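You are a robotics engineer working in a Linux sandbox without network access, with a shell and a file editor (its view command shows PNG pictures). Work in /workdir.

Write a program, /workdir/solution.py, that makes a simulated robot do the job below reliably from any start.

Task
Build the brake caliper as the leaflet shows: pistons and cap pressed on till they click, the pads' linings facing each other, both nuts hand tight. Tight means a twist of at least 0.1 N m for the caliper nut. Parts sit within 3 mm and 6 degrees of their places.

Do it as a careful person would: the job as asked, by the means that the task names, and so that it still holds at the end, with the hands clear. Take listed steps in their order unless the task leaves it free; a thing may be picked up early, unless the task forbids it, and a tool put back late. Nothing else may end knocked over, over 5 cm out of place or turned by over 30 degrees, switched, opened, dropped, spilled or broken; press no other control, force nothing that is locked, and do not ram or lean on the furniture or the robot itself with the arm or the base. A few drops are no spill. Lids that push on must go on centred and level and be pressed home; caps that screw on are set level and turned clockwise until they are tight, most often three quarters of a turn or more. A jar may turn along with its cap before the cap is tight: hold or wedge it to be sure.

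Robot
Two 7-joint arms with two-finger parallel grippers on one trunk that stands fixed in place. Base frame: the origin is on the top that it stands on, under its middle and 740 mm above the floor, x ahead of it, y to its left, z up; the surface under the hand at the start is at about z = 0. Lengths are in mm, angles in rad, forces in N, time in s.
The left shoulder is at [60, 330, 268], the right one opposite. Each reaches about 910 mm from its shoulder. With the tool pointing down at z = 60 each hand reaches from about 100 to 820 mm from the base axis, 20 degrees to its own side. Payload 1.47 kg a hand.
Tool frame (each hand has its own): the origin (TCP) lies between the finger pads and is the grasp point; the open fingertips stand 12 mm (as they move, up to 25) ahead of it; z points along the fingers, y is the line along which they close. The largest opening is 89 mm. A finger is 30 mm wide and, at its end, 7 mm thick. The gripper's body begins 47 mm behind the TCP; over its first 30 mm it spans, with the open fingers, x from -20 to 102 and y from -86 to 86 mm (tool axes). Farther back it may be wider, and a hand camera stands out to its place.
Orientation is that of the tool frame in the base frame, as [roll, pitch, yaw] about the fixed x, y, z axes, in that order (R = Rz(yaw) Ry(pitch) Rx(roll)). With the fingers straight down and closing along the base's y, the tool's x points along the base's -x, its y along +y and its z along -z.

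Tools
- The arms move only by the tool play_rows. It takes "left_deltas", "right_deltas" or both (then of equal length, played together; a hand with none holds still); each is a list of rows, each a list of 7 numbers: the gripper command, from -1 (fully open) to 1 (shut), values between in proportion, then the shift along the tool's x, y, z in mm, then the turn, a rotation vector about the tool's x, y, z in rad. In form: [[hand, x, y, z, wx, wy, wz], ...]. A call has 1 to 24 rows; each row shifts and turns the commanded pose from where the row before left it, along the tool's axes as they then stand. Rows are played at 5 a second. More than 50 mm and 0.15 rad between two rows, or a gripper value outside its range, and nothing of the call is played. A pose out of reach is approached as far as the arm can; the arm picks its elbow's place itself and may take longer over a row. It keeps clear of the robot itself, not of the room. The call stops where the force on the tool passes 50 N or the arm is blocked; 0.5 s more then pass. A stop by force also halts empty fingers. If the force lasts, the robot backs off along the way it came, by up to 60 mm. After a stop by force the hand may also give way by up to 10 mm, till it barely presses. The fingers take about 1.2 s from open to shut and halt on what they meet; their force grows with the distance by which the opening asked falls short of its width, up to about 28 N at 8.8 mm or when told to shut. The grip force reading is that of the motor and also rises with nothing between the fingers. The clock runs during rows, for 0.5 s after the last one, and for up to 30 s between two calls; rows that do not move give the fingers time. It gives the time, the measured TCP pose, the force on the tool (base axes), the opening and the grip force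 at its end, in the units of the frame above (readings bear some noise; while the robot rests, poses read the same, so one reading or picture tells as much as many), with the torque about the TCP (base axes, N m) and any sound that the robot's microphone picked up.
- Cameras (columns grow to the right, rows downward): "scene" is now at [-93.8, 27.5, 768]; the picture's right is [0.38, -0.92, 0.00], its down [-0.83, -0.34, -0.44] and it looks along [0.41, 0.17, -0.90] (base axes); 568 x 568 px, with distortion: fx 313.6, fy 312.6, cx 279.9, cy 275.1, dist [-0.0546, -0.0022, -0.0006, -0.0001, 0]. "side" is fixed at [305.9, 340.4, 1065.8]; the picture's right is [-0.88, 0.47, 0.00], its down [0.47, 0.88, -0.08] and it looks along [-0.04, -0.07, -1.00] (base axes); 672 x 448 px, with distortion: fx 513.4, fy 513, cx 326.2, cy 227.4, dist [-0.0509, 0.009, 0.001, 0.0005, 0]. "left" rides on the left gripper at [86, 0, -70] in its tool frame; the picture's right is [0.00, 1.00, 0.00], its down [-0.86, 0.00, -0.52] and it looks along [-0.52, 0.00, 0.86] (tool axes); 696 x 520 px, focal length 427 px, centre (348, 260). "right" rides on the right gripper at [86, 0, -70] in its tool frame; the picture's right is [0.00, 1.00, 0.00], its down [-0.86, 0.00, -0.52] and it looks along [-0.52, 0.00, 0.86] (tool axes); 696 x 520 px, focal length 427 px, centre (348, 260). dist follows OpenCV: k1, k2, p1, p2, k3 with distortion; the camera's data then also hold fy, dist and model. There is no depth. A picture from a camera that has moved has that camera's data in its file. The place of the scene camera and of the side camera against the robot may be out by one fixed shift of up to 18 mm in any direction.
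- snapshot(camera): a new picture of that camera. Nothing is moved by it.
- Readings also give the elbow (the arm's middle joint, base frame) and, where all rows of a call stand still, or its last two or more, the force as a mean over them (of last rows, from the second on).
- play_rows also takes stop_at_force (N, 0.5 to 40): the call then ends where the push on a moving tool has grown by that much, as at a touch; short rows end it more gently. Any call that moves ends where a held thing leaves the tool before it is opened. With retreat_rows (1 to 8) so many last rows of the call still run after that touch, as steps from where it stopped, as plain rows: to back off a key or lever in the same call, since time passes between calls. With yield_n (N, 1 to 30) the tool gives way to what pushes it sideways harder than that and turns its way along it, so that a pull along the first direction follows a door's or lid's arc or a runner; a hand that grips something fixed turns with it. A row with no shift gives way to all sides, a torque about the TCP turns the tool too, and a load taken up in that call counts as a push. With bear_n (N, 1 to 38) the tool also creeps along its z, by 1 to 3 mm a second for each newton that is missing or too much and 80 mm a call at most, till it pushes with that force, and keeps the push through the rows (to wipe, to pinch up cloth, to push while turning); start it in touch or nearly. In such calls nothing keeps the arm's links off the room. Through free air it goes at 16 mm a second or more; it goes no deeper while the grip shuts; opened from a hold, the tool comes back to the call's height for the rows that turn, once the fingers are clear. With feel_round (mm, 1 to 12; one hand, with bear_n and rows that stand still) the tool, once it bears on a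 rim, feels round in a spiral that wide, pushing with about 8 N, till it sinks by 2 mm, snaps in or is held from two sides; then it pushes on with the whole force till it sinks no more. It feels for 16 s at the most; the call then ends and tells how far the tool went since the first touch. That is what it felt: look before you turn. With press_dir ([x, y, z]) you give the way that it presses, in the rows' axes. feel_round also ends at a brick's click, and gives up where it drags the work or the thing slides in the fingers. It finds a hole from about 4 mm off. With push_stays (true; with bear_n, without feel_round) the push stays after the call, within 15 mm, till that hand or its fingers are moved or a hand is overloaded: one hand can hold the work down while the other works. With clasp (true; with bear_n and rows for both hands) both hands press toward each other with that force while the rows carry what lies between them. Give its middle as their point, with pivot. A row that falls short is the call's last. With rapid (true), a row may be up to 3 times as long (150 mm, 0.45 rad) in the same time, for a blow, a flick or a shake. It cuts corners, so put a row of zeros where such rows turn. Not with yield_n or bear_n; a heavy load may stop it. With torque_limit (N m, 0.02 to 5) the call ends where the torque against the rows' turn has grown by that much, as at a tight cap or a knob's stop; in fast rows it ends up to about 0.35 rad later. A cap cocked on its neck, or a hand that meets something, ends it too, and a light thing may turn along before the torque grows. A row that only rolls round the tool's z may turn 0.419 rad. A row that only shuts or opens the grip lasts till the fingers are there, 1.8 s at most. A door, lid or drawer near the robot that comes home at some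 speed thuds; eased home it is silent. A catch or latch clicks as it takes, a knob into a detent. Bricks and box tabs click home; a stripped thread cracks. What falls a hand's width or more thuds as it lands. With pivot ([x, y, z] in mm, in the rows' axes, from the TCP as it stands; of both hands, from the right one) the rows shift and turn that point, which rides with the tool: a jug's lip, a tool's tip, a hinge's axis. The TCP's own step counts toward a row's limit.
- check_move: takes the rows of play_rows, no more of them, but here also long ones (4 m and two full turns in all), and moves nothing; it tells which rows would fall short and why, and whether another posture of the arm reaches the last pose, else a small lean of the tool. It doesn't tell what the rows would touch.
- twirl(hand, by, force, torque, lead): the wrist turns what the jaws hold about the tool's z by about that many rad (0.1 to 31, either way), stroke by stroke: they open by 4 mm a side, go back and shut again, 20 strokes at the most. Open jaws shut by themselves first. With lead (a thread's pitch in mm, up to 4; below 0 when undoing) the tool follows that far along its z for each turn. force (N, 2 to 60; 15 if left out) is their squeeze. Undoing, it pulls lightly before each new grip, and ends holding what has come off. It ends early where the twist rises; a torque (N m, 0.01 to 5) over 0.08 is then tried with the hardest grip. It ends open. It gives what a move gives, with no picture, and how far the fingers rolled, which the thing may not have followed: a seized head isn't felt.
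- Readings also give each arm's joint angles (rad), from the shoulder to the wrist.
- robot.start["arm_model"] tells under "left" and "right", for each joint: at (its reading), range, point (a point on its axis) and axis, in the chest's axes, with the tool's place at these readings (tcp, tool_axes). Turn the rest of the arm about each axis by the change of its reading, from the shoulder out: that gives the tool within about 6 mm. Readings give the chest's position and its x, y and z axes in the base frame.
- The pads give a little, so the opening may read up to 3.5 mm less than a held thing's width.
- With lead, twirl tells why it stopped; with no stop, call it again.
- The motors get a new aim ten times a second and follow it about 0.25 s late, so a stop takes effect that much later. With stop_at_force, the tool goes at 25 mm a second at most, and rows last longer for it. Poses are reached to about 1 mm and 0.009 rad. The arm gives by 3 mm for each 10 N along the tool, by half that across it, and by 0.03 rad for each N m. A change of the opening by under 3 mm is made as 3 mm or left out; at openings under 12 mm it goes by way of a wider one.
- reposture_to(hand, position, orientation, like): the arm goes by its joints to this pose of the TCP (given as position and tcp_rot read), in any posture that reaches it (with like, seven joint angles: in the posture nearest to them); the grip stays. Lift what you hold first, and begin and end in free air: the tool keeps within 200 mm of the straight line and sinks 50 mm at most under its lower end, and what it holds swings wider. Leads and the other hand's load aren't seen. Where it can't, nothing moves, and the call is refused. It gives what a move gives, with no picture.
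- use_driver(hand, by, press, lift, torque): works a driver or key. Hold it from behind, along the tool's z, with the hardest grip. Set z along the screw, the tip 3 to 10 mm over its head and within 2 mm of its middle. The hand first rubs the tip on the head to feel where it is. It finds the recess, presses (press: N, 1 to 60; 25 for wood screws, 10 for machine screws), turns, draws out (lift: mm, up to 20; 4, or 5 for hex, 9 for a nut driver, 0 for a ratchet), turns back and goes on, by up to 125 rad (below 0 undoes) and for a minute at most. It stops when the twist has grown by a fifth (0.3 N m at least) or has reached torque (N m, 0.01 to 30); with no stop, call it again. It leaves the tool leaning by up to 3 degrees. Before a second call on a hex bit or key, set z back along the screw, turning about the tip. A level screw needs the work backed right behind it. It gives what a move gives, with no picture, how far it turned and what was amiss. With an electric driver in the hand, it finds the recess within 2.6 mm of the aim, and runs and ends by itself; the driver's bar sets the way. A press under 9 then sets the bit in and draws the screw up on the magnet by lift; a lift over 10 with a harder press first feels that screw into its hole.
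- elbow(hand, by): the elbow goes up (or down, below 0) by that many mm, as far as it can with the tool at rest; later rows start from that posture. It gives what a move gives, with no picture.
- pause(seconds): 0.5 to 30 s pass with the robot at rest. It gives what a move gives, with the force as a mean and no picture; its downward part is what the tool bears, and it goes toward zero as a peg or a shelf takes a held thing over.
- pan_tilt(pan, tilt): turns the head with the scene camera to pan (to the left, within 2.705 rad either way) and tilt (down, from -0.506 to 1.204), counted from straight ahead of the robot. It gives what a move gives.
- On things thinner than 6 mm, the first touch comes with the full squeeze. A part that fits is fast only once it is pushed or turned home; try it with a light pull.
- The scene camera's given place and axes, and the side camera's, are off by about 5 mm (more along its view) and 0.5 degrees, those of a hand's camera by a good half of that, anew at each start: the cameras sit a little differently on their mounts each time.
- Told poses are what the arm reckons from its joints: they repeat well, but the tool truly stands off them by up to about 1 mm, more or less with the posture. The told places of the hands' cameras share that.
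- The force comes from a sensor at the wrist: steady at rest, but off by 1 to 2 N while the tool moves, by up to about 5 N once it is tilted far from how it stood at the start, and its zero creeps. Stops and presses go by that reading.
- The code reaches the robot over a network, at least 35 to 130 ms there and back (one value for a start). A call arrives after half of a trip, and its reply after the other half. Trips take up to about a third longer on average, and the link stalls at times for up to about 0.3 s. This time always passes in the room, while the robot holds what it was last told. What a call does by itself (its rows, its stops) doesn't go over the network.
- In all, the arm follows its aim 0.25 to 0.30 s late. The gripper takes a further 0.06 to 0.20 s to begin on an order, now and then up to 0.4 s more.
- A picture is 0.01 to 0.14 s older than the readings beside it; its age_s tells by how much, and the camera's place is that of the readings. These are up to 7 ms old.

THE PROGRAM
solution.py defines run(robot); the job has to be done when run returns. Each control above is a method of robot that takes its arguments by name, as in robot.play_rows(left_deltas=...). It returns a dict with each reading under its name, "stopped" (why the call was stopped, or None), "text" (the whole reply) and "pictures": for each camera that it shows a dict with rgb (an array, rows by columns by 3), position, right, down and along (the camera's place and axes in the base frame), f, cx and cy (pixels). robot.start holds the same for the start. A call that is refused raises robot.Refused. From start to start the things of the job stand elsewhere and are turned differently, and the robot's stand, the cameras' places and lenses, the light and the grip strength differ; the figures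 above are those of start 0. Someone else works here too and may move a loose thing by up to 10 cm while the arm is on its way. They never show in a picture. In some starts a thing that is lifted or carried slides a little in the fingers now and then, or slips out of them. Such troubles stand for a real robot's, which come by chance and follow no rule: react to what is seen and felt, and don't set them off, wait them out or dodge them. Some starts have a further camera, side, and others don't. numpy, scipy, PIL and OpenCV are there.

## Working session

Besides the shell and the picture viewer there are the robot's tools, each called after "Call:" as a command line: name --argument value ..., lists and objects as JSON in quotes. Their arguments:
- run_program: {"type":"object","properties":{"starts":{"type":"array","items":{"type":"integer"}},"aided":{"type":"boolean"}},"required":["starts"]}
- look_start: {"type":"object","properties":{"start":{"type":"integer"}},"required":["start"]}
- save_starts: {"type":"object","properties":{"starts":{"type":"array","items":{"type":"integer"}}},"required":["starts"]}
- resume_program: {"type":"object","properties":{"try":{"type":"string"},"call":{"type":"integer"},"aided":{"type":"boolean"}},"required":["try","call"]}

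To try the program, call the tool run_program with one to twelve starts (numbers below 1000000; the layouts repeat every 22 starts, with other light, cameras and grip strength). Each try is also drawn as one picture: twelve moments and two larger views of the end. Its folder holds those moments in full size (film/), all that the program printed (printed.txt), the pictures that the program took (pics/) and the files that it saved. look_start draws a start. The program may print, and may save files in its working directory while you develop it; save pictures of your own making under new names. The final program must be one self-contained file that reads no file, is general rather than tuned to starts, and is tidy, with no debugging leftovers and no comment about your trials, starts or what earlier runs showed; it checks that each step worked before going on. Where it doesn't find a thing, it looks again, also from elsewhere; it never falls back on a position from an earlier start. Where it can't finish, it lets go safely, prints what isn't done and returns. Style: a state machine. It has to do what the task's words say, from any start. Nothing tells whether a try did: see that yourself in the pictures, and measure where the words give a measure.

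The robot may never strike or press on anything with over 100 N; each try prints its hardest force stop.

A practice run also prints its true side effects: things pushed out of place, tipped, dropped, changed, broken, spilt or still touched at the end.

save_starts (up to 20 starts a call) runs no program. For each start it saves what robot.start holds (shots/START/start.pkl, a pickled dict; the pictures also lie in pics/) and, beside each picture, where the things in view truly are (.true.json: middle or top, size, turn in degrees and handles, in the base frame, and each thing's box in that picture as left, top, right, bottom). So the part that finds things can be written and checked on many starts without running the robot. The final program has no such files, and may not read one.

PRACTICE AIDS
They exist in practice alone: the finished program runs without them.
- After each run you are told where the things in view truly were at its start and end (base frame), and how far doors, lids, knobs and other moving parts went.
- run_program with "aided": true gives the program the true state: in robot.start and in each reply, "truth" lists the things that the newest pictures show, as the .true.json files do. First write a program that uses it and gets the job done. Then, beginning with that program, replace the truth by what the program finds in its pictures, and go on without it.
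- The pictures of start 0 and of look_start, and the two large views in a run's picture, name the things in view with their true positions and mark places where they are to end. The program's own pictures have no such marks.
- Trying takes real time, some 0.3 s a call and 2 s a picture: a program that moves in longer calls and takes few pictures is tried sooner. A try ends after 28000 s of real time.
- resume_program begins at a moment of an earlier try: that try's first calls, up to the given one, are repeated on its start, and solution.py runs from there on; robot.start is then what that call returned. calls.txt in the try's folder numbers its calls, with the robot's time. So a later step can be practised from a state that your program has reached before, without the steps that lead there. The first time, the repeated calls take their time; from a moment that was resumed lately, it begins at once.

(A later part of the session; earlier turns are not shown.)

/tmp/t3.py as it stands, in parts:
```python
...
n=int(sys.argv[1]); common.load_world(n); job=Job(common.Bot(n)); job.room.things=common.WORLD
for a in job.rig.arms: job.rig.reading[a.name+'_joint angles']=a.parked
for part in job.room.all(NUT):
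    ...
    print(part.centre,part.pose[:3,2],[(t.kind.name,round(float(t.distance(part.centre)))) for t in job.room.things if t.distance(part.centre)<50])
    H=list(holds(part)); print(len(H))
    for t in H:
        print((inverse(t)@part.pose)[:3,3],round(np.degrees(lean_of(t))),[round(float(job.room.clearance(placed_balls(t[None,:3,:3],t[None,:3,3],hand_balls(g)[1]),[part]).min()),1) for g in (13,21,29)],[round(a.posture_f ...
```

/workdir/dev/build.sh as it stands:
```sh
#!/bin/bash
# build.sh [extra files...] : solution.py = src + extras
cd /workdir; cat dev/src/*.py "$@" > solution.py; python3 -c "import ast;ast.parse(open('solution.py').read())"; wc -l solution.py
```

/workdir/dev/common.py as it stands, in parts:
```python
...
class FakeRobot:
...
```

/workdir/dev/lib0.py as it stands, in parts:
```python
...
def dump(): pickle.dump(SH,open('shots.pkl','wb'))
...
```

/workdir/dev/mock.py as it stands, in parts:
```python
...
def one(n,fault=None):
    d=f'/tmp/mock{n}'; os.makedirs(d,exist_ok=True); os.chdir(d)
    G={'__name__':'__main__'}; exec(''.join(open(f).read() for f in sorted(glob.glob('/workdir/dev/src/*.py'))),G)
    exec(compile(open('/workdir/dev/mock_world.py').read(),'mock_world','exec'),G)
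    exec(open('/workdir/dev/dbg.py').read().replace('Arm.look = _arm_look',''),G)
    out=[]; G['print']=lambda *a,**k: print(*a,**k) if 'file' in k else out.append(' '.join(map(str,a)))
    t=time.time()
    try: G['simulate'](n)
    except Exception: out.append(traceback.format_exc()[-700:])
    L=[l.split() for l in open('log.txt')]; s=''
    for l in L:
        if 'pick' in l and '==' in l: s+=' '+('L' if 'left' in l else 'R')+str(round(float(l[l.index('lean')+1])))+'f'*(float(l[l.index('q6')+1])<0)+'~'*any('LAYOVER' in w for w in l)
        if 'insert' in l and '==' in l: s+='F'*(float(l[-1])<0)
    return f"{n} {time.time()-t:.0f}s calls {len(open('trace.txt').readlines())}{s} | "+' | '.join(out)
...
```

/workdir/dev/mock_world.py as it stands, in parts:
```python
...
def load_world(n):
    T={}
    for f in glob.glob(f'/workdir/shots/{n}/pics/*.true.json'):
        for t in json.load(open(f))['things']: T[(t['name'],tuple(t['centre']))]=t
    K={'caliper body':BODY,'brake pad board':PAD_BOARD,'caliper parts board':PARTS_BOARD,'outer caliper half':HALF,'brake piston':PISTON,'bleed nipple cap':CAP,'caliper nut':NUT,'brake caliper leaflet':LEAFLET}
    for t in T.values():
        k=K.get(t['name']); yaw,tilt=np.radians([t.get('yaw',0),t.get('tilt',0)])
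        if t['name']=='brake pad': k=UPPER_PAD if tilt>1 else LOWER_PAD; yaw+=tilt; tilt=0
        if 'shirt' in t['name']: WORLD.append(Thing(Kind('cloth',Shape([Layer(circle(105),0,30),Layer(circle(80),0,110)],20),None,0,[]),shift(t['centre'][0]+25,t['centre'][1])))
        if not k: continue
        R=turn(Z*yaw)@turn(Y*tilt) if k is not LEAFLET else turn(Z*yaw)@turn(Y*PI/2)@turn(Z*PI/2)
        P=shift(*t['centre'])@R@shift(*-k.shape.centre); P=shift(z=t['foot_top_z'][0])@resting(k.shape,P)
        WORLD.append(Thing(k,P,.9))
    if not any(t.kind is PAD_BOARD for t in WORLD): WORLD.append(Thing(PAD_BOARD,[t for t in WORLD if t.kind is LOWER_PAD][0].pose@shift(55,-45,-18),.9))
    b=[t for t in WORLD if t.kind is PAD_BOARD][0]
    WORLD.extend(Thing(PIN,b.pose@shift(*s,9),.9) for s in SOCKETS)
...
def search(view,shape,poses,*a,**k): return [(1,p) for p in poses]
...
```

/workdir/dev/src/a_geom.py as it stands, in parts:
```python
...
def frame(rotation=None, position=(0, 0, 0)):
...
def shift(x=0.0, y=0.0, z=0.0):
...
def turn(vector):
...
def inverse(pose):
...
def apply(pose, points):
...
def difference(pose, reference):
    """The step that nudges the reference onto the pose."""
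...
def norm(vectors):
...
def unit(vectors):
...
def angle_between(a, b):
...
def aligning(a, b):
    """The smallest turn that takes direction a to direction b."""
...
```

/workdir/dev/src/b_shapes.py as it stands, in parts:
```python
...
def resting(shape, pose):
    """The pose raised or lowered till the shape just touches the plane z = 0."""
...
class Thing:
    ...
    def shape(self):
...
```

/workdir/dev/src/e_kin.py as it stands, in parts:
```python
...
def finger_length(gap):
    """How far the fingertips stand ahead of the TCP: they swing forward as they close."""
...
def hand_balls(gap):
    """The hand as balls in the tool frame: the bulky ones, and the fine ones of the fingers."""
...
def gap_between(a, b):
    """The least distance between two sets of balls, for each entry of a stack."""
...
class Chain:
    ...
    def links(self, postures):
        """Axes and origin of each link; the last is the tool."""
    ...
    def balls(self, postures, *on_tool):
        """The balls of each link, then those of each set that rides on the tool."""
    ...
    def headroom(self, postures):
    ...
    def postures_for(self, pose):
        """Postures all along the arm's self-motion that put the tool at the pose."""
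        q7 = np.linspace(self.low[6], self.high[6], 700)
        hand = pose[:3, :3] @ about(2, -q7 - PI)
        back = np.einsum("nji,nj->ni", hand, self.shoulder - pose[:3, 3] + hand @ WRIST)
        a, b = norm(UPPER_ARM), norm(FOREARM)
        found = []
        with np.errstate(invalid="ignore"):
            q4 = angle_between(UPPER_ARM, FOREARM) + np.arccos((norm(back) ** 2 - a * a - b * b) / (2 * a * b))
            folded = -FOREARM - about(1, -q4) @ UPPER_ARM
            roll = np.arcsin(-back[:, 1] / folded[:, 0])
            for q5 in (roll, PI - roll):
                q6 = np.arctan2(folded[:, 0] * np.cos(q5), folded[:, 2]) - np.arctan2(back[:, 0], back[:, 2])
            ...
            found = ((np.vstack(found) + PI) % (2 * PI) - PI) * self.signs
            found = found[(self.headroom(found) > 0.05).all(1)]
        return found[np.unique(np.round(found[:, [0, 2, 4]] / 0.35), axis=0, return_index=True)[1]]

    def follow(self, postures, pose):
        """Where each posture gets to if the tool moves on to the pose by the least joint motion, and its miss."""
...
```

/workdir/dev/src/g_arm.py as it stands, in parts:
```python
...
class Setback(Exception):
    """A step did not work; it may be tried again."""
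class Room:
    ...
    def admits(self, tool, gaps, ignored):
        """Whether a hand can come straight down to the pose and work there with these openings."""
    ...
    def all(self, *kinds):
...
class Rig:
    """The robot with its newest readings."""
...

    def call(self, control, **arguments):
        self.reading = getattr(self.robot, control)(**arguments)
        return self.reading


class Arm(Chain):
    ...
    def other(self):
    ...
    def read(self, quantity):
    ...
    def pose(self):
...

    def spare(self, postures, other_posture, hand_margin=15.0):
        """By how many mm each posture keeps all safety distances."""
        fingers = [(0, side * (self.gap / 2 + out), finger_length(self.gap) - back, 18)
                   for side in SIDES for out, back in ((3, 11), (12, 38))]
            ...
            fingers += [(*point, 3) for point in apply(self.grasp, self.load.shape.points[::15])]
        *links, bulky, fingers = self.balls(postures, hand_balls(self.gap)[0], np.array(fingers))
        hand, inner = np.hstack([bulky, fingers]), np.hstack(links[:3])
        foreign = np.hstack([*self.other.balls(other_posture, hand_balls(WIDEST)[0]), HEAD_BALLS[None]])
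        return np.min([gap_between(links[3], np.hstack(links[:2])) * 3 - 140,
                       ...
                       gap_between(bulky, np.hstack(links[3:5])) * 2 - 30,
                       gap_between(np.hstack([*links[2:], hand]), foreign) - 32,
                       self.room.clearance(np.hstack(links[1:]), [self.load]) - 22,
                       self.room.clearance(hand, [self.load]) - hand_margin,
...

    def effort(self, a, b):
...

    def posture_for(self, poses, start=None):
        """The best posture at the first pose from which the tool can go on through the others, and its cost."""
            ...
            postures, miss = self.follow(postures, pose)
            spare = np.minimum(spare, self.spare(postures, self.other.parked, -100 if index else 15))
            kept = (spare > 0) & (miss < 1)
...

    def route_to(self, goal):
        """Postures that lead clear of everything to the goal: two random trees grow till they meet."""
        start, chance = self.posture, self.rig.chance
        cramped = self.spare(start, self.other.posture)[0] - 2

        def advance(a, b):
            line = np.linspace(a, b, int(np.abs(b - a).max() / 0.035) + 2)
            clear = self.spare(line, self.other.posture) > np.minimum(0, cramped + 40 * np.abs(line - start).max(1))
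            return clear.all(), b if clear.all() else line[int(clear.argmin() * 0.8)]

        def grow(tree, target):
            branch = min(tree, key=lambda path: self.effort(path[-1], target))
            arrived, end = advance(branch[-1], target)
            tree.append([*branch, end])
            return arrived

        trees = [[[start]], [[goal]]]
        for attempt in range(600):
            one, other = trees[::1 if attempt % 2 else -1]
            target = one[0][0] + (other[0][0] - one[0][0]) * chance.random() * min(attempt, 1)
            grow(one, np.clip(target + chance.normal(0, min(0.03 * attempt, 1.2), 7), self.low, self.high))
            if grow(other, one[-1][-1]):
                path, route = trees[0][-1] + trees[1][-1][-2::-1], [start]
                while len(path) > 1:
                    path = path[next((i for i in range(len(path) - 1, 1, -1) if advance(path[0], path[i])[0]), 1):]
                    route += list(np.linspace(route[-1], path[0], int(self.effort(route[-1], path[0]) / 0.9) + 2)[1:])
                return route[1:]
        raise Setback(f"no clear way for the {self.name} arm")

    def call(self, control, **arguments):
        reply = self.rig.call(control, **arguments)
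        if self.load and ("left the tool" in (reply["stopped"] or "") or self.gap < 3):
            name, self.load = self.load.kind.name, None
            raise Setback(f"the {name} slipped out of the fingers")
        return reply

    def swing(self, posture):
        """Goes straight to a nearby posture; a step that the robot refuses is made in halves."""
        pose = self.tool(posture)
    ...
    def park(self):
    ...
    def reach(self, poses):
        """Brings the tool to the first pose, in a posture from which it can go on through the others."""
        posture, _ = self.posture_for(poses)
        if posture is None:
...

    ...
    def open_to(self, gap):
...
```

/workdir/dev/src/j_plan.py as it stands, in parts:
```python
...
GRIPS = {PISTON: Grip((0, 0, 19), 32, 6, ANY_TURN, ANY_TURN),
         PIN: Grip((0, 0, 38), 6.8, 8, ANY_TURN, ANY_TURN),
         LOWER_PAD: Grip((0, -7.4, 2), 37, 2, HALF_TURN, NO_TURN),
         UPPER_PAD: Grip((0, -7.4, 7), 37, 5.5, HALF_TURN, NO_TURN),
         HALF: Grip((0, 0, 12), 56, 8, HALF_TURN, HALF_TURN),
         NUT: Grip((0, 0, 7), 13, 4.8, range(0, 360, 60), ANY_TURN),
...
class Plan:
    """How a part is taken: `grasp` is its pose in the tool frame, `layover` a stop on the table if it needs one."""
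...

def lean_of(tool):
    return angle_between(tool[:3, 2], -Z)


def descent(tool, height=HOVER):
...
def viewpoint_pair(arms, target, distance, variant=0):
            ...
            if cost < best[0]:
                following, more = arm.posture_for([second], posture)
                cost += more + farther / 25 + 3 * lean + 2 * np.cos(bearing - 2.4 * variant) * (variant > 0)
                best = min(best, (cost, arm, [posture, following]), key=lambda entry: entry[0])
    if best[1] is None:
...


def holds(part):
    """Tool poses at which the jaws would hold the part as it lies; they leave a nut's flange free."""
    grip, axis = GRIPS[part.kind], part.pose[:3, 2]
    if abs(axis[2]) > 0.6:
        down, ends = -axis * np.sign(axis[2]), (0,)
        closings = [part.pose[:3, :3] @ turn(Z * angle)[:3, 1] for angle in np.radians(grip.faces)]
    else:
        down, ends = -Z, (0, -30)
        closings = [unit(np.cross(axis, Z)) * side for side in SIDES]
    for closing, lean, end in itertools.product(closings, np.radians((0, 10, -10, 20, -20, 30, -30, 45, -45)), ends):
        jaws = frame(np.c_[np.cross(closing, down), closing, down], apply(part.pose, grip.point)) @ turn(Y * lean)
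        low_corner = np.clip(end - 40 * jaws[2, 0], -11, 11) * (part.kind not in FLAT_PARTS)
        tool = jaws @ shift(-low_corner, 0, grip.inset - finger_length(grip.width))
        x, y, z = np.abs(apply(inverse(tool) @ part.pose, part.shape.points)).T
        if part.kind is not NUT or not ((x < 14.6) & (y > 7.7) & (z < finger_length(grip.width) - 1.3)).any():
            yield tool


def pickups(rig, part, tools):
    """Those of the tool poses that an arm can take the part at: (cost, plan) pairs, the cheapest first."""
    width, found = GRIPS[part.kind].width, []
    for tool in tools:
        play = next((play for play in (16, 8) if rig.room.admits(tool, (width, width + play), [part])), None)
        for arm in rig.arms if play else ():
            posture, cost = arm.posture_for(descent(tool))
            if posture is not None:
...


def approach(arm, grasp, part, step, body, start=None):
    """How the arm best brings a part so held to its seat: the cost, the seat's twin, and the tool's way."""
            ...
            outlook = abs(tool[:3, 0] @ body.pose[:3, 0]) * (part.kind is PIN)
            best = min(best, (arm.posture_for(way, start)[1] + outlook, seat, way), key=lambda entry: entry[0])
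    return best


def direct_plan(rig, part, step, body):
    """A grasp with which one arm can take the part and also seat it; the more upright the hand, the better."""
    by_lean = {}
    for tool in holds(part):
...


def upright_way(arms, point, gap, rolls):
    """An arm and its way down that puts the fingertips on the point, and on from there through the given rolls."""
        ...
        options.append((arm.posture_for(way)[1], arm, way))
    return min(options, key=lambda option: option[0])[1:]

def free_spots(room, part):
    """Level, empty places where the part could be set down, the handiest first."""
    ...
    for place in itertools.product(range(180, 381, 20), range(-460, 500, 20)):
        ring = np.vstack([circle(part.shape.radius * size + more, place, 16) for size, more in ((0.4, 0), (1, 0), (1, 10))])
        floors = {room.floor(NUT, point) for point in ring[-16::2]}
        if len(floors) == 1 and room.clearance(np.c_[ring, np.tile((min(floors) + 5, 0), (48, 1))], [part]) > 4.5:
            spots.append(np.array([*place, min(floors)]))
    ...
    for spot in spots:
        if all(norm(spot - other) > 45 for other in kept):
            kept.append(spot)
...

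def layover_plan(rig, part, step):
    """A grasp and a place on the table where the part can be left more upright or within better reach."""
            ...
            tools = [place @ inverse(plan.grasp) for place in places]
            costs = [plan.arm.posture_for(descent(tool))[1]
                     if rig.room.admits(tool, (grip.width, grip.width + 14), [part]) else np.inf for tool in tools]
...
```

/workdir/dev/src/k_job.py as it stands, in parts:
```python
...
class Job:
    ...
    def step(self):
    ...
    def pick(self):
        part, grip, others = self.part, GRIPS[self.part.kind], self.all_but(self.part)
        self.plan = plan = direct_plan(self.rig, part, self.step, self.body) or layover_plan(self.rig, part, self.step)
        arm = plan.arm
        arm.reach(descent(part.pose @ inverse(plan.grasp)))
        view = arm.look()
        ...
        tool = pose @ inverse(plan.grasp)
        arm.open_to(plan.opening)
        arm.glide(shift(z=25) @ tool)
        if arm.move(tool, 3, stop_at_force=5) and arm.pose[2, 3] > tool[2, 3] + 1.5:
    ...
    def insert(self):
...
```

View /workdir/v/a.png

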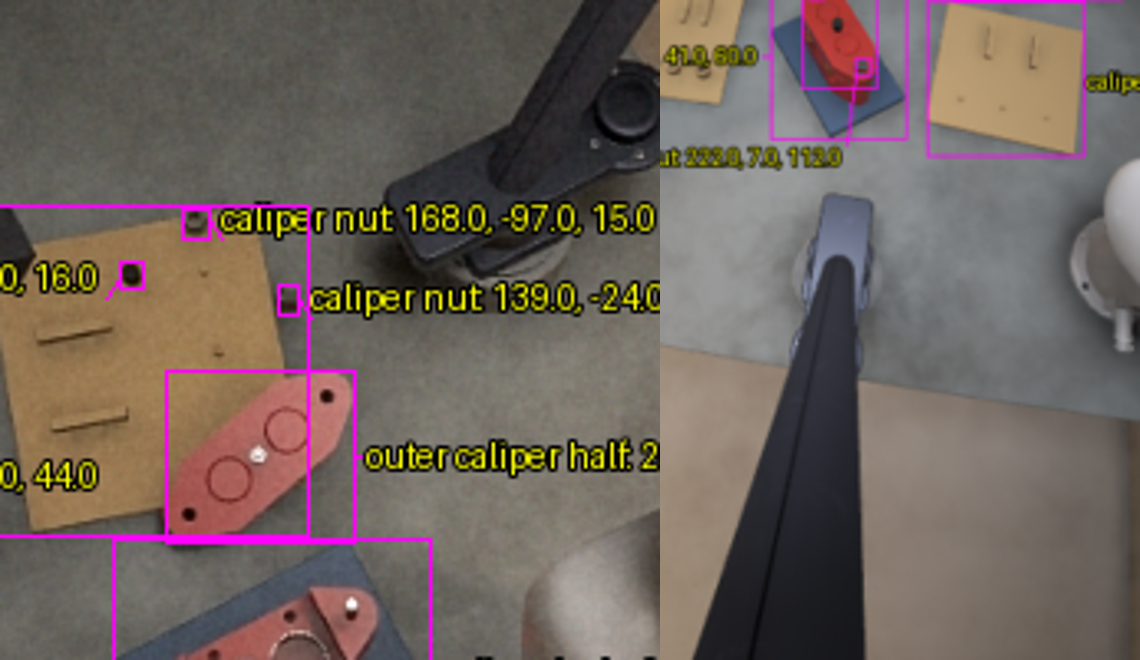

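```bash
cd /workdir && cat > dev/exp_margin.py <<'E'


def run(robot):
    rig = Rig(robot); out = []
    for a in rig.arms: a.park()
    for arm, home, cases in ((rig.arms[1], (260, -40, 260), [((0, 0), b) for b in (-0.9, -0.45, 0, 0.45)]), (rig.arms[0], (260, -120, 260), [((60, -330), b) for b in (0.3, 0.8, 1.3)])):
        arm.reach([shift(*home) @ DOWN])
        for gap in (88.9, 22):
            arm.open_to(gap)
            for (c, b), z, yaw in itertools.product(cases, (35, 85), (0, 60, 90, 135, 179, -60, -90, -135)):
                d = np.array([np.cos(b), np.sin(b), 0])
                poses = [shift(*(np.r_[c, z] + d * r)) @ turn(Z * (b + np.radians(yaw))) @ DOWN for r in np.arange(210, 78, -6)]
                poses = [shift(*home) @ turn(Z * (b + np.radians(yaw)) / 2) @ DOWN] + poses
                rows = [[arm.command, *difference(inverse(p) @ q, np.eye(4))] for p, q in zip([arm.pose] + poses, poses)]
                r = robot.check_move(**{arm.name + '_deltas': np.array(rows).tolist()})
                out.append(dict(arm=arm.name, gap=gap, b=b, z=z, yaw=yaw, poses=poses, text=r['text'], q=arm.posture, oq=arm.other.posture))
        arm.open_to(WIDEST)
    pickle.dump(out, open('margin.pkl', 'wb'))
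E
dev/build.sh dev/dbg.py dev/exp_margin.py
```

```text
1703 solution.py
```

Call:
run_program --starts '[3]' --aided true

```text
start 3: the program crashed; ended at 30 s after 140 calls; force stops 0; side effects: none; picture: runs/018_start3/film.png
truly, at the start (base frame, mm): caliper body middle [193.0, 3.0, 60.0], turned -110.0 degrees; pad pin middle [175.0, 190.0, 32.0], turned -90.0 degrees; brake pad middle [271.0, 290.0, 23.0], turned -90.0 degrees; pad pin middle [175.0, 150.0, 32.0], turned -90.0 degrees; brake pad middle [271.0, 180.0, 23.0], turned 90.0 degrees; outer caliper half middle [268.0, -350.0, 25.0], turned -49.0 degrees; brake piston middle [175.0, 310.0, 20.0], turned -90.0 degrees; caliper nut middle [275.0, -245.0, 15.0], turned -55.0 degrees; brake piston middle [175.0, 247.0, 20.0], turned -90.0 degrees; caliper nut middle [210.0, -222.0, 15.0], turned 60.0 degrees; bleed nipple cap middle [144.0, -263.0, 16.0], turned -13.0 degrees; brake caliper leaflet middle [493.0, 97.0, 133.0], turned -91.0 degrees; brake pad board middle [225.0, 235.0, 12.0], turned -90.0 degrees; orange t-shirt middle [467.0, -248.0, 44.0], its own corners (two of the hem, then the upper outer ends) [[373.0, -256.0, 4.0], [477.0, -229.0, 2.0], [386.0, -377.0, 12.0], [398.0, -188.0, 1.0]], the middle of its top edge [577.0, -280.0, 5.0], 12% lying open; caliper parts board middle [224.0, -235.0, 9.0], turned -94.0 degrees
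truly, at the end (base frame, mm): caliper body middle [193.0, 3.0, 60.0], turned -110.0 degrees; pad pin middle [175.0, 190.0, 32.0], turned -90.0 degrees; brake pad middle [271.0, 290.0, 23.0], turned -90.0 degrees; pad pin middle [175.0, 150.0, 32.0], turned -90.0 degrees; brake pad middle [271.0, 180.0, 23.0], turned 90.0 degrees; outer caliper half middle [268.0, -350.0, 25.0], turned -49.0 degrees; brake piston middle [175.0, 310.0, 20.0], turned -90.0 degrees; caliper nut middle [275.0, -245.0, 15.0], turned -55.0 degrees; brake piston middle [175.0, 247.0, 20.0], turned -90.0 degrees; caliper nut middle [210.0, -222.0, 15.0], turned 60.0 degrees; bleed nipple cap middle [144.0, -263.0, 16.0], turned -13.0 degrees; orange t-shirt middle [467.0, -248.0, 44.0], its own corners (two of the hem, then the upper outer ends) [[373.0, -256.0, 4.0], [477.0, -229.0, 2.0], [386.0, -377.0, 12.0], [398.0, -188.0, 1.0]], the middle of its top edge [577.0, -280.0, 5.0], 12% lying open; caliper parts board middle [224.0, -235.0, 9.0], turned -94.0 degrees
Traceback (most recent call last):
  File "solution.py", line 1692, in run
    arm.reach([shift(*home) @ DOWN])
    ~~~~~~~~~^^^^^^^^^^^^^^^^^^^^^^^
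  File "solution.py", line 911, in reach
    self.travel(posture)
    ~~~~~~~~~~~^^^^^^^^^
  File "solution.py", line 898, in travel
    for posture in self.route_to(goal):
                   ~~~~~~~~~~~~~^^^^^^
  File "solution.py", line 870, in route_to
    raise Setback(f"no clear way for the {self.name} arm")
<run_path>.Setback: no clear way for the left arm
```

```bash
cd /workdir && python3 -c "
import pickle
o=pickle.load(open('runs/018_start3/margin.pkl','rb'))
print(len(o)); print(o[36]['text'][:700]); print(o[150]['text'][:500])"
```

```text
Traceback (most recent call last):
  File "<string>", line 3, in <module>
    o=pickle.load(open('runs/018_start3/margin.pkl','rb'))
                  ~~~~^^^^^^^^^^^^^^^^^^^^^^^^^^^^^^^^^^^
FileNotFoundError: [Errno 2] No such file or directory: 'runs/018_start3/margin.pkl'
```

```bash
cd /workdir && tail -3 runs/018_start3/trace.txt | cut -c1-120; cat > /tmp/t4.py <<'E'
import sys; sys.path.insert(0,'/workdir/dev')
from common import *
rig=Rig(FakeRobot(3)); L,R=rig.arms
for a in rig.arms: rig.reading[a.name+'_joint angles']=a.parked
q,c=L.posture_for([shift(260,-120,260)@DOWN]); print(q,c,L.parts(q,R.parked), L.parts(L.parked,R.parked))
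import time;t=time.time(); print(len(L.route_to(q)),time.time()-t)
E
python3 /tmp/t4.py 2>&1 | tail -4
```

```text
25.8 play_rows right {} [259.7, -40.3, 259.8] F [0.1, 0.0, 0.1] M [0.01, 0.02, 0.0] gap 88.8 0.0   
28.0 reposture_to right {} [343.1, -164.0, 315.1] F [0.2, 0.1, -0.1] M [-0.02, 0.03, 0.0] gap 88.8 0.1   
30.1 reposture_to right {} [358.9, -315.8, 360.3] F [0.2, 0.8, 0.1] M [-0.11, 0.04, -0.01] gap 88.8 0.1   
[-2.75 -0.08 -2.36  1.88 -0.06  1.2  -1.94] 2.058211164390114 [[ 38.05  76.09 243.62 117.03  59.62  56.65  75.61  51.73]] [[ 38.05  76.09 243.62 124.64 177.66  49.71 211.55 160.87]]
8 3.3729429244995117
```

```bash
cd /workdir && python3 - <<'E'
f='dev/src/g_arm.py'; s=open(f).read()
a=s.index('    def route_to('); b=s.index('    def call(self, control, **arguments):\n        reply')
s=s[:a]+'''    def route_to(self, goal):
        """Postures that lead clear of everything to the goal: two random trees grow till they meet."""
        ends, chance = np.array([self.posture, goal]), self.rig.chance
        cramped = self.spare(ends, self.other.posture) - 2

        def advance(a, b):
            line = np.linspace(a, b, int(np.abs(b - a).max() / 0.035) + 2)
            needed = (cramped + 40 * np.abs(line[:, None] - ends).max(2)).min(1, initial=3)
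            clear = self.spare(line, self.other.posture) > needed
            return clear.all(), b if clear.all() else line[int(clear.argmin() * 0.8)]

        def grow(tree, target):
            branch = tree[self.effort(np.array([path[-1] for path in tree]), target).argmin()]
            arrived, end = advance(branch[-1], target)
            tree.append([*branch, end])
            return arrived

        def divided(path, longest):
            return [posture for a, b in zip(path, path[1:]) for posture in np.linspace(a, b, int(self.effort(a, b) / longest) + 2)[1:]]

        def shortened(path):
            kept, path = path[:1], divided(path, 0.3)
            while path:
                farthest = next((i for i in range(len(path) - 1, 0, -1) if advance(kept[-1], path[i])[0]), 0)
                kept, path = [*kept, path[farthest]], path[farthest + 1:]
            return kept

        trees = [[[end]] for end in ends]
        for attempt in range(2000):
            one, other = trees[::1 if attempt % 2 else -1]
            spread = min(0.04 * attempt, 1.2) * chance.uniform(0.2, 1)
            target = ends[0] + (ends[1] - ends[0]) * chance.random() + chance.normal(0, spread, 7)
            grow(one, np.clip(target, self.low, self.high))
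            if grow(other, one[-1][-1]):
                return divided(shortened(shortened(trees[1][-1] + trees[0][-1][-2::-1])[::-1]), 0.9)
        raise Setback(f"no clear way for the {self.name} arm")

'''+s[b:]
open(f,'w').write(s)
E
cat >> /tmp/t4.py <<'E'
for i in range(8):
    t=time.time(); r=L.route_to(q); print(len(r),round(time.time()-t,1),round(sum(L.effort(a,b) for a,b in zip([L.posture]+r,r)),1),end='; ')
print(L.effort(L.posture,q))
print(L.parts(np.linspace(L.posture,q,12),R.parked).round())
E
python3 /tmp/t4.py 2>&1 | tail -15
```

```text
[-2.75 -0.08 -2.36  1.88 -0.06  1.2  -1.94] 2.058211164390114 [[ 38.05  76.09 243.62 117.03  59.62  56.65  75.61  51.73]] [[ 38.05  76.09 243.62 124.64 177.66  49.71 211.55 160.87]]
7 5.09839653968811
7 0.9 4.8; 8 1.2 5.2; 9 10.6 6.3; 5 2.7 4.2; 7 4.9 4.1; 7 4.0 4.0; 8 1.4 5.6; 8 6.3 5.3; 2.058211164390114
[[ 38.  76. 244. 125. 178.  50. 212. 161.]
 [ 38.  76. 244. 128. 162.  50. 217. 151.]
 [ 38.  76. 244. 132. 136.  50. 221. 141.]
 [ 38.  76. 244. 136. 112.  51. 223. 131.]
 [ 38.  76. 244. 139.  95.  51. 224. 121.]
 [ 38.  76. 244. 135.  77.  52. 224. 111.]
 [ 38.  76. 244. 131.  -4.  52. 224. 101.]
 [ 38.  76. 244. 127. -89.  53. 223.  91.]
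 [ 38.  76. 244. 124. -46.  54. 222.  81.]
 [ 38.  76. 244. 121. -45.  55. 125.  72.]
 [ 38.  76. 244. 119.  -3.  56.  73.  62.]
 [ 38.  76. 244. 117.  60.  57.  76.  52.]]
```

```bash
cd /workdir && python3 - <<'E'
def sub(f,a,b):
    s=open(f).read(); assert s.count(a)==1,(f,a,s.count(a)); open(f,'w').write(s.replace(a,b))
sub('dev/src/e_kin.py','found = found[(self.headroom(found) > 0.05).all(1)]','found = found[(self.headroom(found) > 0.05).all(1) & (np.abs(found[:, 0] + found[:, 2]) < PI)]')
sub('dev/src/e_kin.py','that put the tool at the pose."""','that put the tool at the pose without winding round behind."""')
E
python3 /tmp/t4.py 2>&1 | head -3; dev/build.sh dev/dbg.py dev/exp_margin.py
```

```text
[-0.82 -0.16  1.9   1.88  0.16  1.21 -2.11] 2.161422429720115 [[ 38.05  76.09 243.62 116.12  59.62  50.61  75.61 178.77]] [[ 38.05  76.09 243.62 124.64 177.66  49.71 211.55 160.87]]
4 0.3082892894744873
7 1.1 4.2; 4 0.2 2.9; 4 0.4 2.2; 4 0.5 2.4; 4 0.3 2.5; 4 0.3 2.4; 7 0.3 4.7; 4 0.2 2.4; 2.161422429720115
1711 solution.py
```

Call:
run_program --starts '[3]' --aided true

```text
start 3: the program ran to its end; ended at 47 s after 243 calls; force stops 0; side effects: none; picture: runs/019_start3/film.png
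truly, at the start (base frame, mm): caliper body middle [193.0, 3.0, 60.0], turned -110.0 degrees; pad pin middle [175.0, 190.0, 32.0], turned -90.0 degrees; brake pad middle [271.0, 290.0, 23.0], turned -90.0 degrees; pad pin middle [175.0, 150.0, 32.0], turned -90.0 degrees; brake pad middle [271.0, 180.0, 23.0], turned 90.0 degrees; outer caliper half middle [268.0, -350.0, 25.0], turned -49.0 degrees; brake piston middle [175.0, 310.0, 20.0], turned -90.0 degrees; caliper nut middle [275.0, -245.0, 15.0], turned -55.0 degrees; brake piston middle [175.0, 247.0, 20.0], turned -90.0 degrees; caliper nut middle [210.0, -222.0, 15.0], turned 60.0 degrees; bleed nipple cap middle [144.0, -263.0, 16.0], turned -13.0 degrees; brake caliper leaflet middle [493.0, 97.0, 133.0], turned -91.0 degrees; brake pad board middle [225.0, 235.0, 12.0], turned -90.0 degrees; orange t-shirt middle [467.0, -248.0, 44.0], its own corners (two of the hem, then the upper outer ends) [[373.0, -256.0, 4.0], [477.0, -229.0, 2.0], [386.0, -377.0, 12.0], [398.0, -188.0, 1.0]], the middle of its top edge [577.0, -280.0, 5.0], 12% lying open; caliper parts board middle [224.0, -235.0, 9.0], turned -94.0 degrees
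truly, at the end (base frame, mm): caliper body middle [193.0, 3.0, 60.0], turned -110.0 degrees; pad pin middle [175.0, 190.0, 32.0], turned -90.0 degrees; brake pad middle [271.0, 290.0, 23.0], turned -90.0 degrees; pad pin middle [175.0, 150.0, 32.0], turned -90.0 degrees; brake pad middle [271.0, 180.0, 23.0], turned 90.0 degrees; outer caliper half middle [268.0, -350.0, 25.0], turned -49.0 degrees; brake piston middle [175.0, 310.0, 20.0], turned -90.0 degrees; caliper nut middle [275.0, -245.0, 15.0], turned -55.0 degrees; brake piston middle [175.0, 247.0, 20.0], turned -90.0 degrees; caliper nut middle [210.0, -222.0, 15.0], turned 60.0 degrees; bleed nipple cap middle [144.0, -263.0, 16.0], turned -13.0 degrees; caliper parts board middle [224.0, -235.0, 9.0], turned -94.0 degrees; orange t-shirt middle [467.0, -248.0, 44.0], its own corners (two of the hem, then the upper outer ends) [[373.0, -256.0, 4.0], [477.0, -229.0, 2.0], [386.0, -377.0, 12.0], [398.0, -188.0, 1.0]], the middle of its top edge [577.0, -280.0, 5.0], 12% lying open; brake caliper leaflet middle [493.0, 97.0, 133.0], turned -91.0 degrees; brake pad board middle [225.0, 235.0, 12.0], turned -90.0 degrees
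```

```bash
cd /workdir && python3 -c "
import pickle
o=pickle.load(open('runs/019_start3/margin.pkl','rb'))
print(len(o)); print(o[36]['text'][:700]); print(o[150]['text'][:500])"
```

```text
224
right hand would fall short: row 2, 3, 4, 5, 6, 7, 8, 9, 10, 11, 12, 13, 14, 15, 16, 17, 18, 19, 20, 21, 22, 23 (row 2: joint 1, 2, 7 at its end (1 is at the shoulder); short by 158.0 mm and 1.065 rad; another posture of the arm reaches the last pose)
left hand would fall short: row 12, 13, 14, 15, 16, 17, 18, 19, 20, 21, 22, 23 (row 12: the arm would meet the other arm; short by 8.0 mm and 0.0 rad; no clear posture reaches the last pose from here)
```

```bash
cd /workdir && cat > /tmp/t5.py <<'E'
import sys; sys.path.insert(0,'/workdir/dev')
from common import *
import re,collections
rig=Rig(FakeRobot(3)); O=pickle.load(open('/workdir/runs/019_start3/margin.pkl','rb'))
rows=collections.defaultdict(list)
for o in O:
    arm=rig.arms[o['arm']=='right']; rig.reading[arm.name+'_finger_gap']=o['gap']
    m=re.search(r'\(row (\d+): (.*?); short by ([\d.]+)',o['text'])
    if not m: rows[o['arm'],o['gap'],o['b'],o['z']].append('   ok   '); continue
    i=int(m[1])-1; why=m[2]
    if i<2 or 'joint' in why: rows[o['arm'],o['gap'],o['b'],o['z']].append('   -    '); continue
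    q=o['q']
    for p in o['poses'][:i]: q=arm.follow(q,p)[0]
    pr=arm.parts(q,o['oq'])[0]
    rows[o['arm'],o['gap'],o['b'],o['z']].append(f"{210-6*(i-2)}/{pr[4]:+3.0f}{why.split()[-1][0]}"); rows['why']=sorted(set(rows['why']+[why]))
print((0, 60, 90, 135, 179, -60, -90, -135))
for k,v in rows.items(): print(str(k).ljust(28),*v)
E
python3 /tmp/t5.py
```

```text
(0, 60, 90, 135, 179, -60, -90, -135)
('right', 88.9, -0.9, 35)       -     102/-70b 114/-49b 90/-43b    -        -        -        -    
why                          the arm would meet the other arm the arm would meet the robot's body
('right', 88.9, -0.9, 85)    114/-43b    ok    96/-52b    ok       -        ok    96/-52b    ok   
('right', 88.9, -0.45, 35)   126/-69b 102/-58b 114/-58b 90/-50b    -     102/-46b 114/-58b 96/-58b
('right', 88.9, -0.45, 85)   108/-46b    ok    96/-62b    ok       -        ok    96/-62b    ok   
('right', 88.9, 0, 35)       126/-76b 108/-53b 114/-70b    -        -     108/-53b 114/-70b 96/-59b
('right', 88.9, 0, 85)       108/-45b    ok    96/-74b    -        -        ok    96/-74b    ok   
('right', 88.9, 0.45, 35)    126/-73b    -        -        -        -     108/-59b 114/-62b 96/-47b
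('right', 88.9, 0.45, 85)    114/-41b    ok    96/-65b    -        -        ok    96/-65b    ok   
('right', 22, -0.9, 35)         -        ok    96/-45b    ok       -        -        -        -    
('right', 22, -0.9, 85)      114/-43b    ok       ok       ok       -        ok       ok       ok   
('right', 22, -0.45, 35)     126/-69b    ok    96/-60b    ok       -        ok    96/-60b    ok   
('right', 22, -0.45, 85)     108/-46b    ok       ok       ok       -        ok       ok       ok   
('right', 22, 0, 35)         126/-76b    ok    96/-70b    -        -        ok    96/-70b    ok   
('right', 22, 0, 85)         108/-45b    ok       ok       -        -        ok       ok       ok   
('right', 22, 0.45, 35)      126/-73b    -        -        -        -     90/-67b 96/-60b    ok   
('right', 22, 0.45, 85)      114/-41b    ok       ok       -        -        ok       ok       ok   
('left', 88.9, 0.3, 35)      180/-15b 144/-30b 162/-32a 138/-40a 138/-48a 150/ -5a    -        -    
('left', 88.9, 0.3, 85)      174/-20b 132/-20a 156/-24b 132/-36a 132/-40a 138/-14b    -        -    
('left', 88.9, 0.8, 35)      174/-24b 138/-57a 162/-62a 138/-84a 138/-83a 150/-15a 156/-16a    -    
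('left', 88.9, 0.8, 85)      174/-20b 144/-54a 156/-66b 132/-85a 132/-97a 138/-15a 150/-22b    -    
('left', 88.9, 1.3, 35)      168/-58a 168/-87a 168/-100a 168/-82a 168/-81a 168/-35a 168/-27a 168/-18a
('left', 88.9, 1.3, 85)      168/-41a 186/-70a 180/-83b 168/-92a 168/-85a 168/-14a 168/-10a 168/-10a
('left', 22, 0.3, 35)        180/-15b 138/-31b 150/-34b 138/-40a 138/-48a 138/-12b    -        -    
('left', 22, 0.3, 85)        174/-20b 132/-20a 132/-27a 120/-36a 132/-40a 126/ -9a    -        -    
('left', 22, 0.8, 35)        174/-25b 138/-57a 144/-66b 138/-84a 138/-83a 138/-20b 150/ -7a    -    
('left', 22, 0.8, 85)        174/-20b 144/-54a 144/-70a 132/-85a 132/-97a 138/-15a 138/-15a    -    
('left', 22, 1.3, 35)        168/-58a 168/-87a 168/-100a 168/-82a 168/-81a 168/-35a 168/-27a 168/-18a
('left', 22, 1.3, 85)        168/-41a 186/-70a 180/-83b 168/-93a 168/-85a 168/-14a 168/-10a 168/-10a
```

```bash
cd /workdir
python3 - <<'E'
def sub(f,a,b):
    s=open(f).read(); assert s.count(a)==1,(f,a,s.count(a)); open(f,'w').write(s.replace(a,b))
f='dev/src/g_arm.py'
sub(f,'def spare(self, postures, other_posture, hand_margin=15.0):','def spare(self, postures, other_posture, gap, hand_margin=15.0):')
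sub(f,'side * (self.gap / 2 + out), finger_length(self.gap) - back','side * (gap / 2 + out), finger_length(gap) - back')
sub(f,'hand_balls(self.gap)[0], np','hand_balls(gap)[0], np')
sub(f,'''np.hstack([*self.other.balls(other_posture, hand_balls(WIDEST)[0]), HEAD_BALLS[None]])''','''np.hstack(self.other.balls(other_posture, hand_balls(WIDEST)[0]))''')
sub(f,'''                       gap_between(np.hstack([*links[2:], hand]), foreign) - 32,
''','''                       gap_between(np.hstack([*links[2:], hand]), foreign) - 28,
                       gap_between(np.hstack(links[2:]), HEAD_BALLS) - 30,
                       gap_between(hand, HEAD_BALLS) - 8,
''')
sub(f,'def posture_for(self, poses, start=None):','def posture_for(self, poses, gap=WIDEST, start=None):')
sub(f,'self.other.parked, -100','self.other.parked, gap, -100')
sub(f,'self.spare(ends, self.other.posture)','self.spare(ends, self.other.posture, self.gap)')
sub(f,'self.spare(line, self.other.posture)','self.spare(line, self.other.posture, self.gap)')
sub(f,'posture, _ = self.posture_for(poses)','posture, _ = self.posture_for(poses, self.gap)')
f='dev/src/j_plan.py'
sub(f,'arm.posture_for([second], posture)','arm.posture_for([second], start=posture)')
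sub(f,'arm.posture_for(way, start)','arm.posture_for(way, grip.width + 10, start)')
sub(f,'posture, cost = arm.posture_for(descent(tool))','posture, cost = arm.posture_for(descent(tool), width + play + 1)')
sub(f,'plan.arm.posture_for(descent(tool))','plan.arm.posture_for(descent(tool), grip.width + 14, plan.posture)')
s=open(f).read()
a=s.index('def holds('); b=s.index('def pickups(')
s=s[:a]+'''def holds(part):
    """Tool poses at which the jaws would hold the part as it lies, each with a penalty for a makeshift hold."""
    grip, axis = GRIPS[part.kind], part.pose[:3, 2]
    if abs(axis[2]) > 0.6:
        down = -axis * np.sign(axis[2])
        closings = [(part.pose[:3, :3] @ turn(Z * angle)[:3, 1], 0) for angle in np.radians(grip.faces)]
    else:
        down, across = -Z, unit(np.cross(axis, Z))
        closings = [(across * side, 0) for side in SIDES]
        if part.kind in (NUT, CAP):
            closings += [(np.cross(across, Z) * side, raised) for side in SIDES for raised in (0, 7)]
    sideways = 0 if part.kind in FLAT_PARTS else 11
    for (closing, raised), lean in itertools.product(closings, np.radians((0, 10, -10, 20, -20, 30, -30, 45, -45))):
        jaws = frame(np.c_[np.cross(closing, down), closing, down], apply(part.pose, grip.point) + raised * Z) @ turn(Y * lean)
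        low_corner = np.clip(-40 * jaws[2, 0], -sideways, sideways)
        for offset in {low_corner, sideways, -sideways}:
            yield raised + 15 * (offset != low_corner), jaws @ shift(-offset, 0, grip.inset - finger_length(grip.width))


def pinches_flange(part, grasp):
    x, y, z = np.abs(apply(grasp, part.shape.points)).T
    return part.kind is NUT and ((x < 14.6) & (y > 7.7) & (z < finger_length(GRIPS[NUT].width) - 1.3)).any()


'''+s[b:]
a=s.index('def pickups('); b=s.index('def approach(')
s=s[:a]+'''def pickups(rig, part, options):
    """Those of the holds that an arm can take the part with: (cost, plan) pairs, the cheapest first."""
    width, found = GRIPS[part.kind].width, []
    for penalty, tool in options:
        play = next((play for play in (16, 8) if rig.room.admits(tool, (width, width + play), [part])), None)
        for arm in rig.arms if play else ():
            posture, cost = arm.posture_for(descent(tool), width + play + 1)
            if posture is not None:
                found.append((cost + 16 / play + penalty / 10, Plan(arm, posture, inverse(tool) @ part.pose, width + play)))
    return sorted(found, key=lambda entry: entry[0])


'''+s[b:]
a=s.index('    by_lean = {}'); b=s.index('def upright_way(')
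s=s[:a]+'''    options, best = [], (np.inf, None)
    for penalty, tool in holds(part):
        lean = 5 * round(np.degrees(lean_of(step.seat @ inverse(part.pose) @ tool)) / 5)
        if lean <= step.most_lean and not pinches_flange(part, inverse(tool) @ part.pose):
            options.append((penalty + lean, tool))
    for penalty, alike in itertools.groupby(sorted(options, key=cost_of), key=cost_of):
        if best[0] > 6 + penalty / 10:
            for cost, plan in pickups(rig, part, alike)[:8]:
                cost += approach(plan.arm, plan.grasp, part, step, body, plan.posture)[0]
                best = min(best, (cost, plan), key=cost_of)
    return best[1]


'''+s[b:]
a=s.index('def layover_plan(')
s=s[:a]+'''def layover_plan(rig, part):
    """A grasp and a place on the table where the part can be left more upright, or at least within better reach."""
    grip, spots, options = GRIPS[part.kind], free_spots(rig.room, part), []
    gaps, tilt = (grip.width, grip.width + 14), angle_between(part.pose[:3, 2], Z)
    for cost, plan in pickups(rig, part, holds(part)):
        options.append((cost + 40, plan, resting(part.shape, frame(part.pose[:3, :3]))))
        for pitch in [aligning(plan.grasp[:3, 2], -Z), *(turn(Y * angle) for angle in np.radians(range(-75, 76, 5)))]:
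            lying = resting(part.shape, frame((DOWN @ pitch @ plan.grasp)[:3, :3]))
            left_over = angle_between(lying[:3, 2], Z)
            tool = shift(-300) @ lying @ inverse(plan.grasp)
            if left_over < max(tilt - 0.8, 0.01) and not pinches_flange(part, plan.grasp) and rig.room.admits(tool, gaps, [part]):
                options.append((cost + 15 * left_over + 2 * lean_of(tool), plan, lying))
    for _, plan, lying in sorted(options, key=cost_of)[:60]:
        for spot in spots:
            places = [shift(*spot) @ turn(Z * bearing) @ lying for bearing in np.arange(12) * PI / 6]
            tools = [place @ inverse(plan.grasp) for place in places]
            costs = [plan.arm.posture_for(descent(tool), gaps[1], plan.posture)[1] if rig.room.admits(tool, gaps, [part]) else np.inf
                     for tool in tools]
            if min(costs) < np.inf:
                return replace(plan, layover=places[np.argmin(costs)])
    raise Setback(f"no way to take the {part.kind.name}")
'''
s=s.replace('key=lambda entry: entry[0]','key=cost_of').replace('key=lambda option: option[0]','key=cost_of')
s=s.replace('def lean_of(tool):','def cost_of(option):\n    return option[0]\n\n\ndef lean_of(tool):')
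s=s.replace("for size, more in ((0.4, 0), (1, 0), (1, 10))])","for size, more in ((0.4, 0), (1, 0), (1, 8), (1, 16))])").replace("(48, 1))","(len(ring), 1))")
s=s.replace("        if all(norm(spot - other) > 45 for other in kept):","        if all(norm(spot - other) > 45 for other in [*kept, part.centre]):")
open(f,'w').write(s)
f='dev/src/k_job.py'
sub(f,'layover_plan(self.rig, part, self.step)','layover_plan(self.rig, part)')
sub(f,'''        arm.open_to(plan.opening)
''','')
sub(f,'''        arm.reach(descent(part.pose @''','''        arm.open_to(plan.opening)
        arm.reach(descent(part.pose @''')
sub('dev/mock_world.py',"P=shift(z=t['foot_top_z'][0])@resting(k.shape,P)","P=shift(z=max(0,t['foot_top_z'][0]))@resting(k.shape,P) if k is not HALF else P")
E
nohup python3 dev/mock.py 0 4 7 8 9 10 12 18 3 11 14 16 17 1 2 5 6 13 15 20 21 > /tmp/mock.txt 2>&1 &
sleep 570; cut -c1-250 /tmp/mock.txt
```

```text
0 63s calls 567 L0 L10 L20 L30 L0 L0 L11 L0 | Setback: the fingers missed the nut | Setback: the fingers missed the nut | Setback: the fingers missed the nut | Setback: the fingers missed the nut | Setback: the fingers missed the nut | Setback: the f
4 49s calls 476 R0 R0 R10 R10 L0 L0 R8 | Setback: no way to take the nut | Setback: no way to take the nut | Setback: no way to take the nut | Setback: no way to take the nut | Setback: no way to take the nut | Setback: no way to take the nut | Setba
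7 50s calls 382 R10 R0 R10 R10 R0 R0 R0 L0 L20 L0 | The caliper is built.
```

```bash
cd /workdir && pkill -f dev/mock.py; for n in 8 9 10 12 18; do echo "-- $n"; grep -a -e "pick nut" -e '!!' /tmp/mock$n/log.txt | head -5 | sed 's/  */ /g' | cut -c1-220; done; sed -i 's/H=list(holds(part))/H=[t for _,t in holds(part) if job.room.admits(t,(13,21),[part])]/; s/a.posture_for(descent(t))/a.posture_for(descent(t),22)/' /tmp/t3.py; sed -i 's/^for a in job.rig.arms/b=job.room.all(PAD_BOARD)[0]; job.room.back,job.room.right=b.centre[0]+405,min(b.centre[1]-905,-480); print(job.room.right)\nfor a in job.rig.arms/' /tmp/t3.py; python3 /tmp/t3.py 4 | head -30
```

```text
-- 8
262 == pick nut cpu5 left [ 0. 0. 27.44] lean 0.01 gap 13.0 20.0 q6 0.72 
308 == pick nut cpu3 right [-15.95 0. 25.39] lean 5.0 gap 13.0 20.0 q6 -0.67 ('LAYOVER', array([280., -80., 0.]), np.float64(0.0))
330 == pick nut cpu5 right [ 0. 0. 27.44] lean 0.01 gap 13.0 20.0 q6 0.6 
-- 9
269 == pick nut cpu5 left [ 0. 0. 27.44] lean 0.01 gap 13.0 20.0 q6 0.76 
306 == pick nut cpu4 left [ 0.05 0. 20.2 ] lean 9.99 gap 13.0 20.0 q6 0.75 ('LAYOVER', array([ 280. , -100. , 18.83]), np.float64(102.0))
324 == pick nut cpu5 left [-17.85 0. 18.99] lean 0.01 gap 13.0 20.0 q6 0.75 ('LAYOVER', array([ 260. , -140. , 14.12]), np.float64(37.0))
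346 == pick nut cpu4 left [ 0. 0. 27.44] lean 0.01 gap 13.0 20.0 q6 0.77 
350 !! refit_body Setback('the body is not where it was')
-- 10
331 == pick nut cpu5 right [ 0. 0. 27.44] lean 0.0 gap 13.0 20.0 q6 0.73 
375 == pick nut cpu5 left [-6.82 6.96 19.72] lean 9.99 gap 13.0 20.0 q6 0.78 ('LAYOVER', array([220. , -60. , 17.71]), np.float64(96.0))
393 == pick nut cpu6 left [-17.96 0. 19.71] lean 0.0 gap 13.0 20.0 q6 0.72 ('LAYOVER', array([200. , 20. , 13.38]), np.float64(31.0))
418 == pick nut cpu4 right [ 0. 0. 27.44] lean 0.0 gap 13.0 20.0 q6 0.64 
-- 12
-- 18
-770.0
[ 309.   -237.     10.01] [0.5  0.38 0.78] [('nut', 4), ('parts board', 8)]
0
[ 182.   -431.      8.24] [-1.    0.05 -0.05] [('nut', 4), ('parts board', 14)]
43
[11.    6.99 20.08] 0 [3.4, 3.3, 3.6] [inf, np.float64(5.0)]
[10.94  6.99 20.08] 10 [3.1, 3.1, 3.3] [inf, np.float64(4.8)]
[ 6.88  6.99 20.08] 10 [2.4, 2.4, 2.6] [inf, np.float64(4.9)]
[10.87  6.99 20.1 ] 20 [2.9, 2.9, 3.1] [np.float64(4.7), np.float64(5.6)]
[-10.82   6.99  20.13] 30 [1.1, 0.7, 0.7] [inf, np.float64(1.8)]
[10.82  6.99 20.13] 30 [2.8, 2.7, 3.0] [inf, np.float64(7.4)]
[-10.74   6.99  20.18] 45 [2.7, 2.6, 2.8] [inf, np.float64(1.9)]
[ 0.    6.99 27.08] 0 [1.4, 1.3, 1.6] [inf, np.float64(4.8)]
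[11.    6.99 27.08] 0 [9.0, 8.7, 8.2] [inf, np.float64(4.7)]
[-11.     6.99  27.08] 0 [1.4, 1.3, 1.6] [inf, np.float64(4.7)]
[-8.1   6.99 26.98] 10 [3.6, 3.4, 3.6] [inf, np.float64(4.9)]
[ 9.85  6.99 26.98] 10 [6.3, 6.3, 6.5] [inf, np.float64(4.9)]
[-12.15   6.99  26.98] 10 [3.6, 3.5, 3.6] [inf, np.float64(4.9)]
[12.15  6.99 26.98] 10 [9.2, 8.6, 8.4] [inf, np.float64(4.7)]
[ 8.1   6.99 26.98] 10 [5.1, 4.8, 4.4] [inf, np.float64(4.7)]
[ 8.73  6.99 26.68] 20 [2.4, 2.4, 2.6] [inf, np.float64(2.0)]
[-13.27   6.99  26.68] 20 [5.5, 5.4, 5.6] [inf, np.float64(2.5)]
[13.27  6.99 26.68] 20 [9.3, 8.8, 8.6] [np.float64(4.7), np.float64(5.4)]
[-14.32   6.99  26.19] 30 [7.1, 6.9, 6.9] [inf, np.float64(1.6)]
[14.32  6.99 26.19] 30 [9.6, 9.2, 8.8] [inf, inf]
[-15.69   6.99  25.13] 45 [8.9, 8.6, 8.5] [inf, np.float64(1.8)]
[-11.    -6.99  20.08] 0 [3.4, 3.3, 3.6] [inf, np.float64(5.0)]
[-6.88 -6.99 20.08] 10 [2.4, 2.4, 2.6] [inf, np.float64(4.8)]
[-10.94  -6.99  20.08] 10 [3.1, 3.1, 3.3] [inf, np.float64(4.8)]
[-10.87  -6.99  20.1 ] 20 [2.9, 2.9, 3.1] [np.float64(4.6), np.float64(5.5)]grep: /tmp/mock12/log.txt: No such file or directory
grep: /tmp/mock18/log.txt: No such file or directory
```

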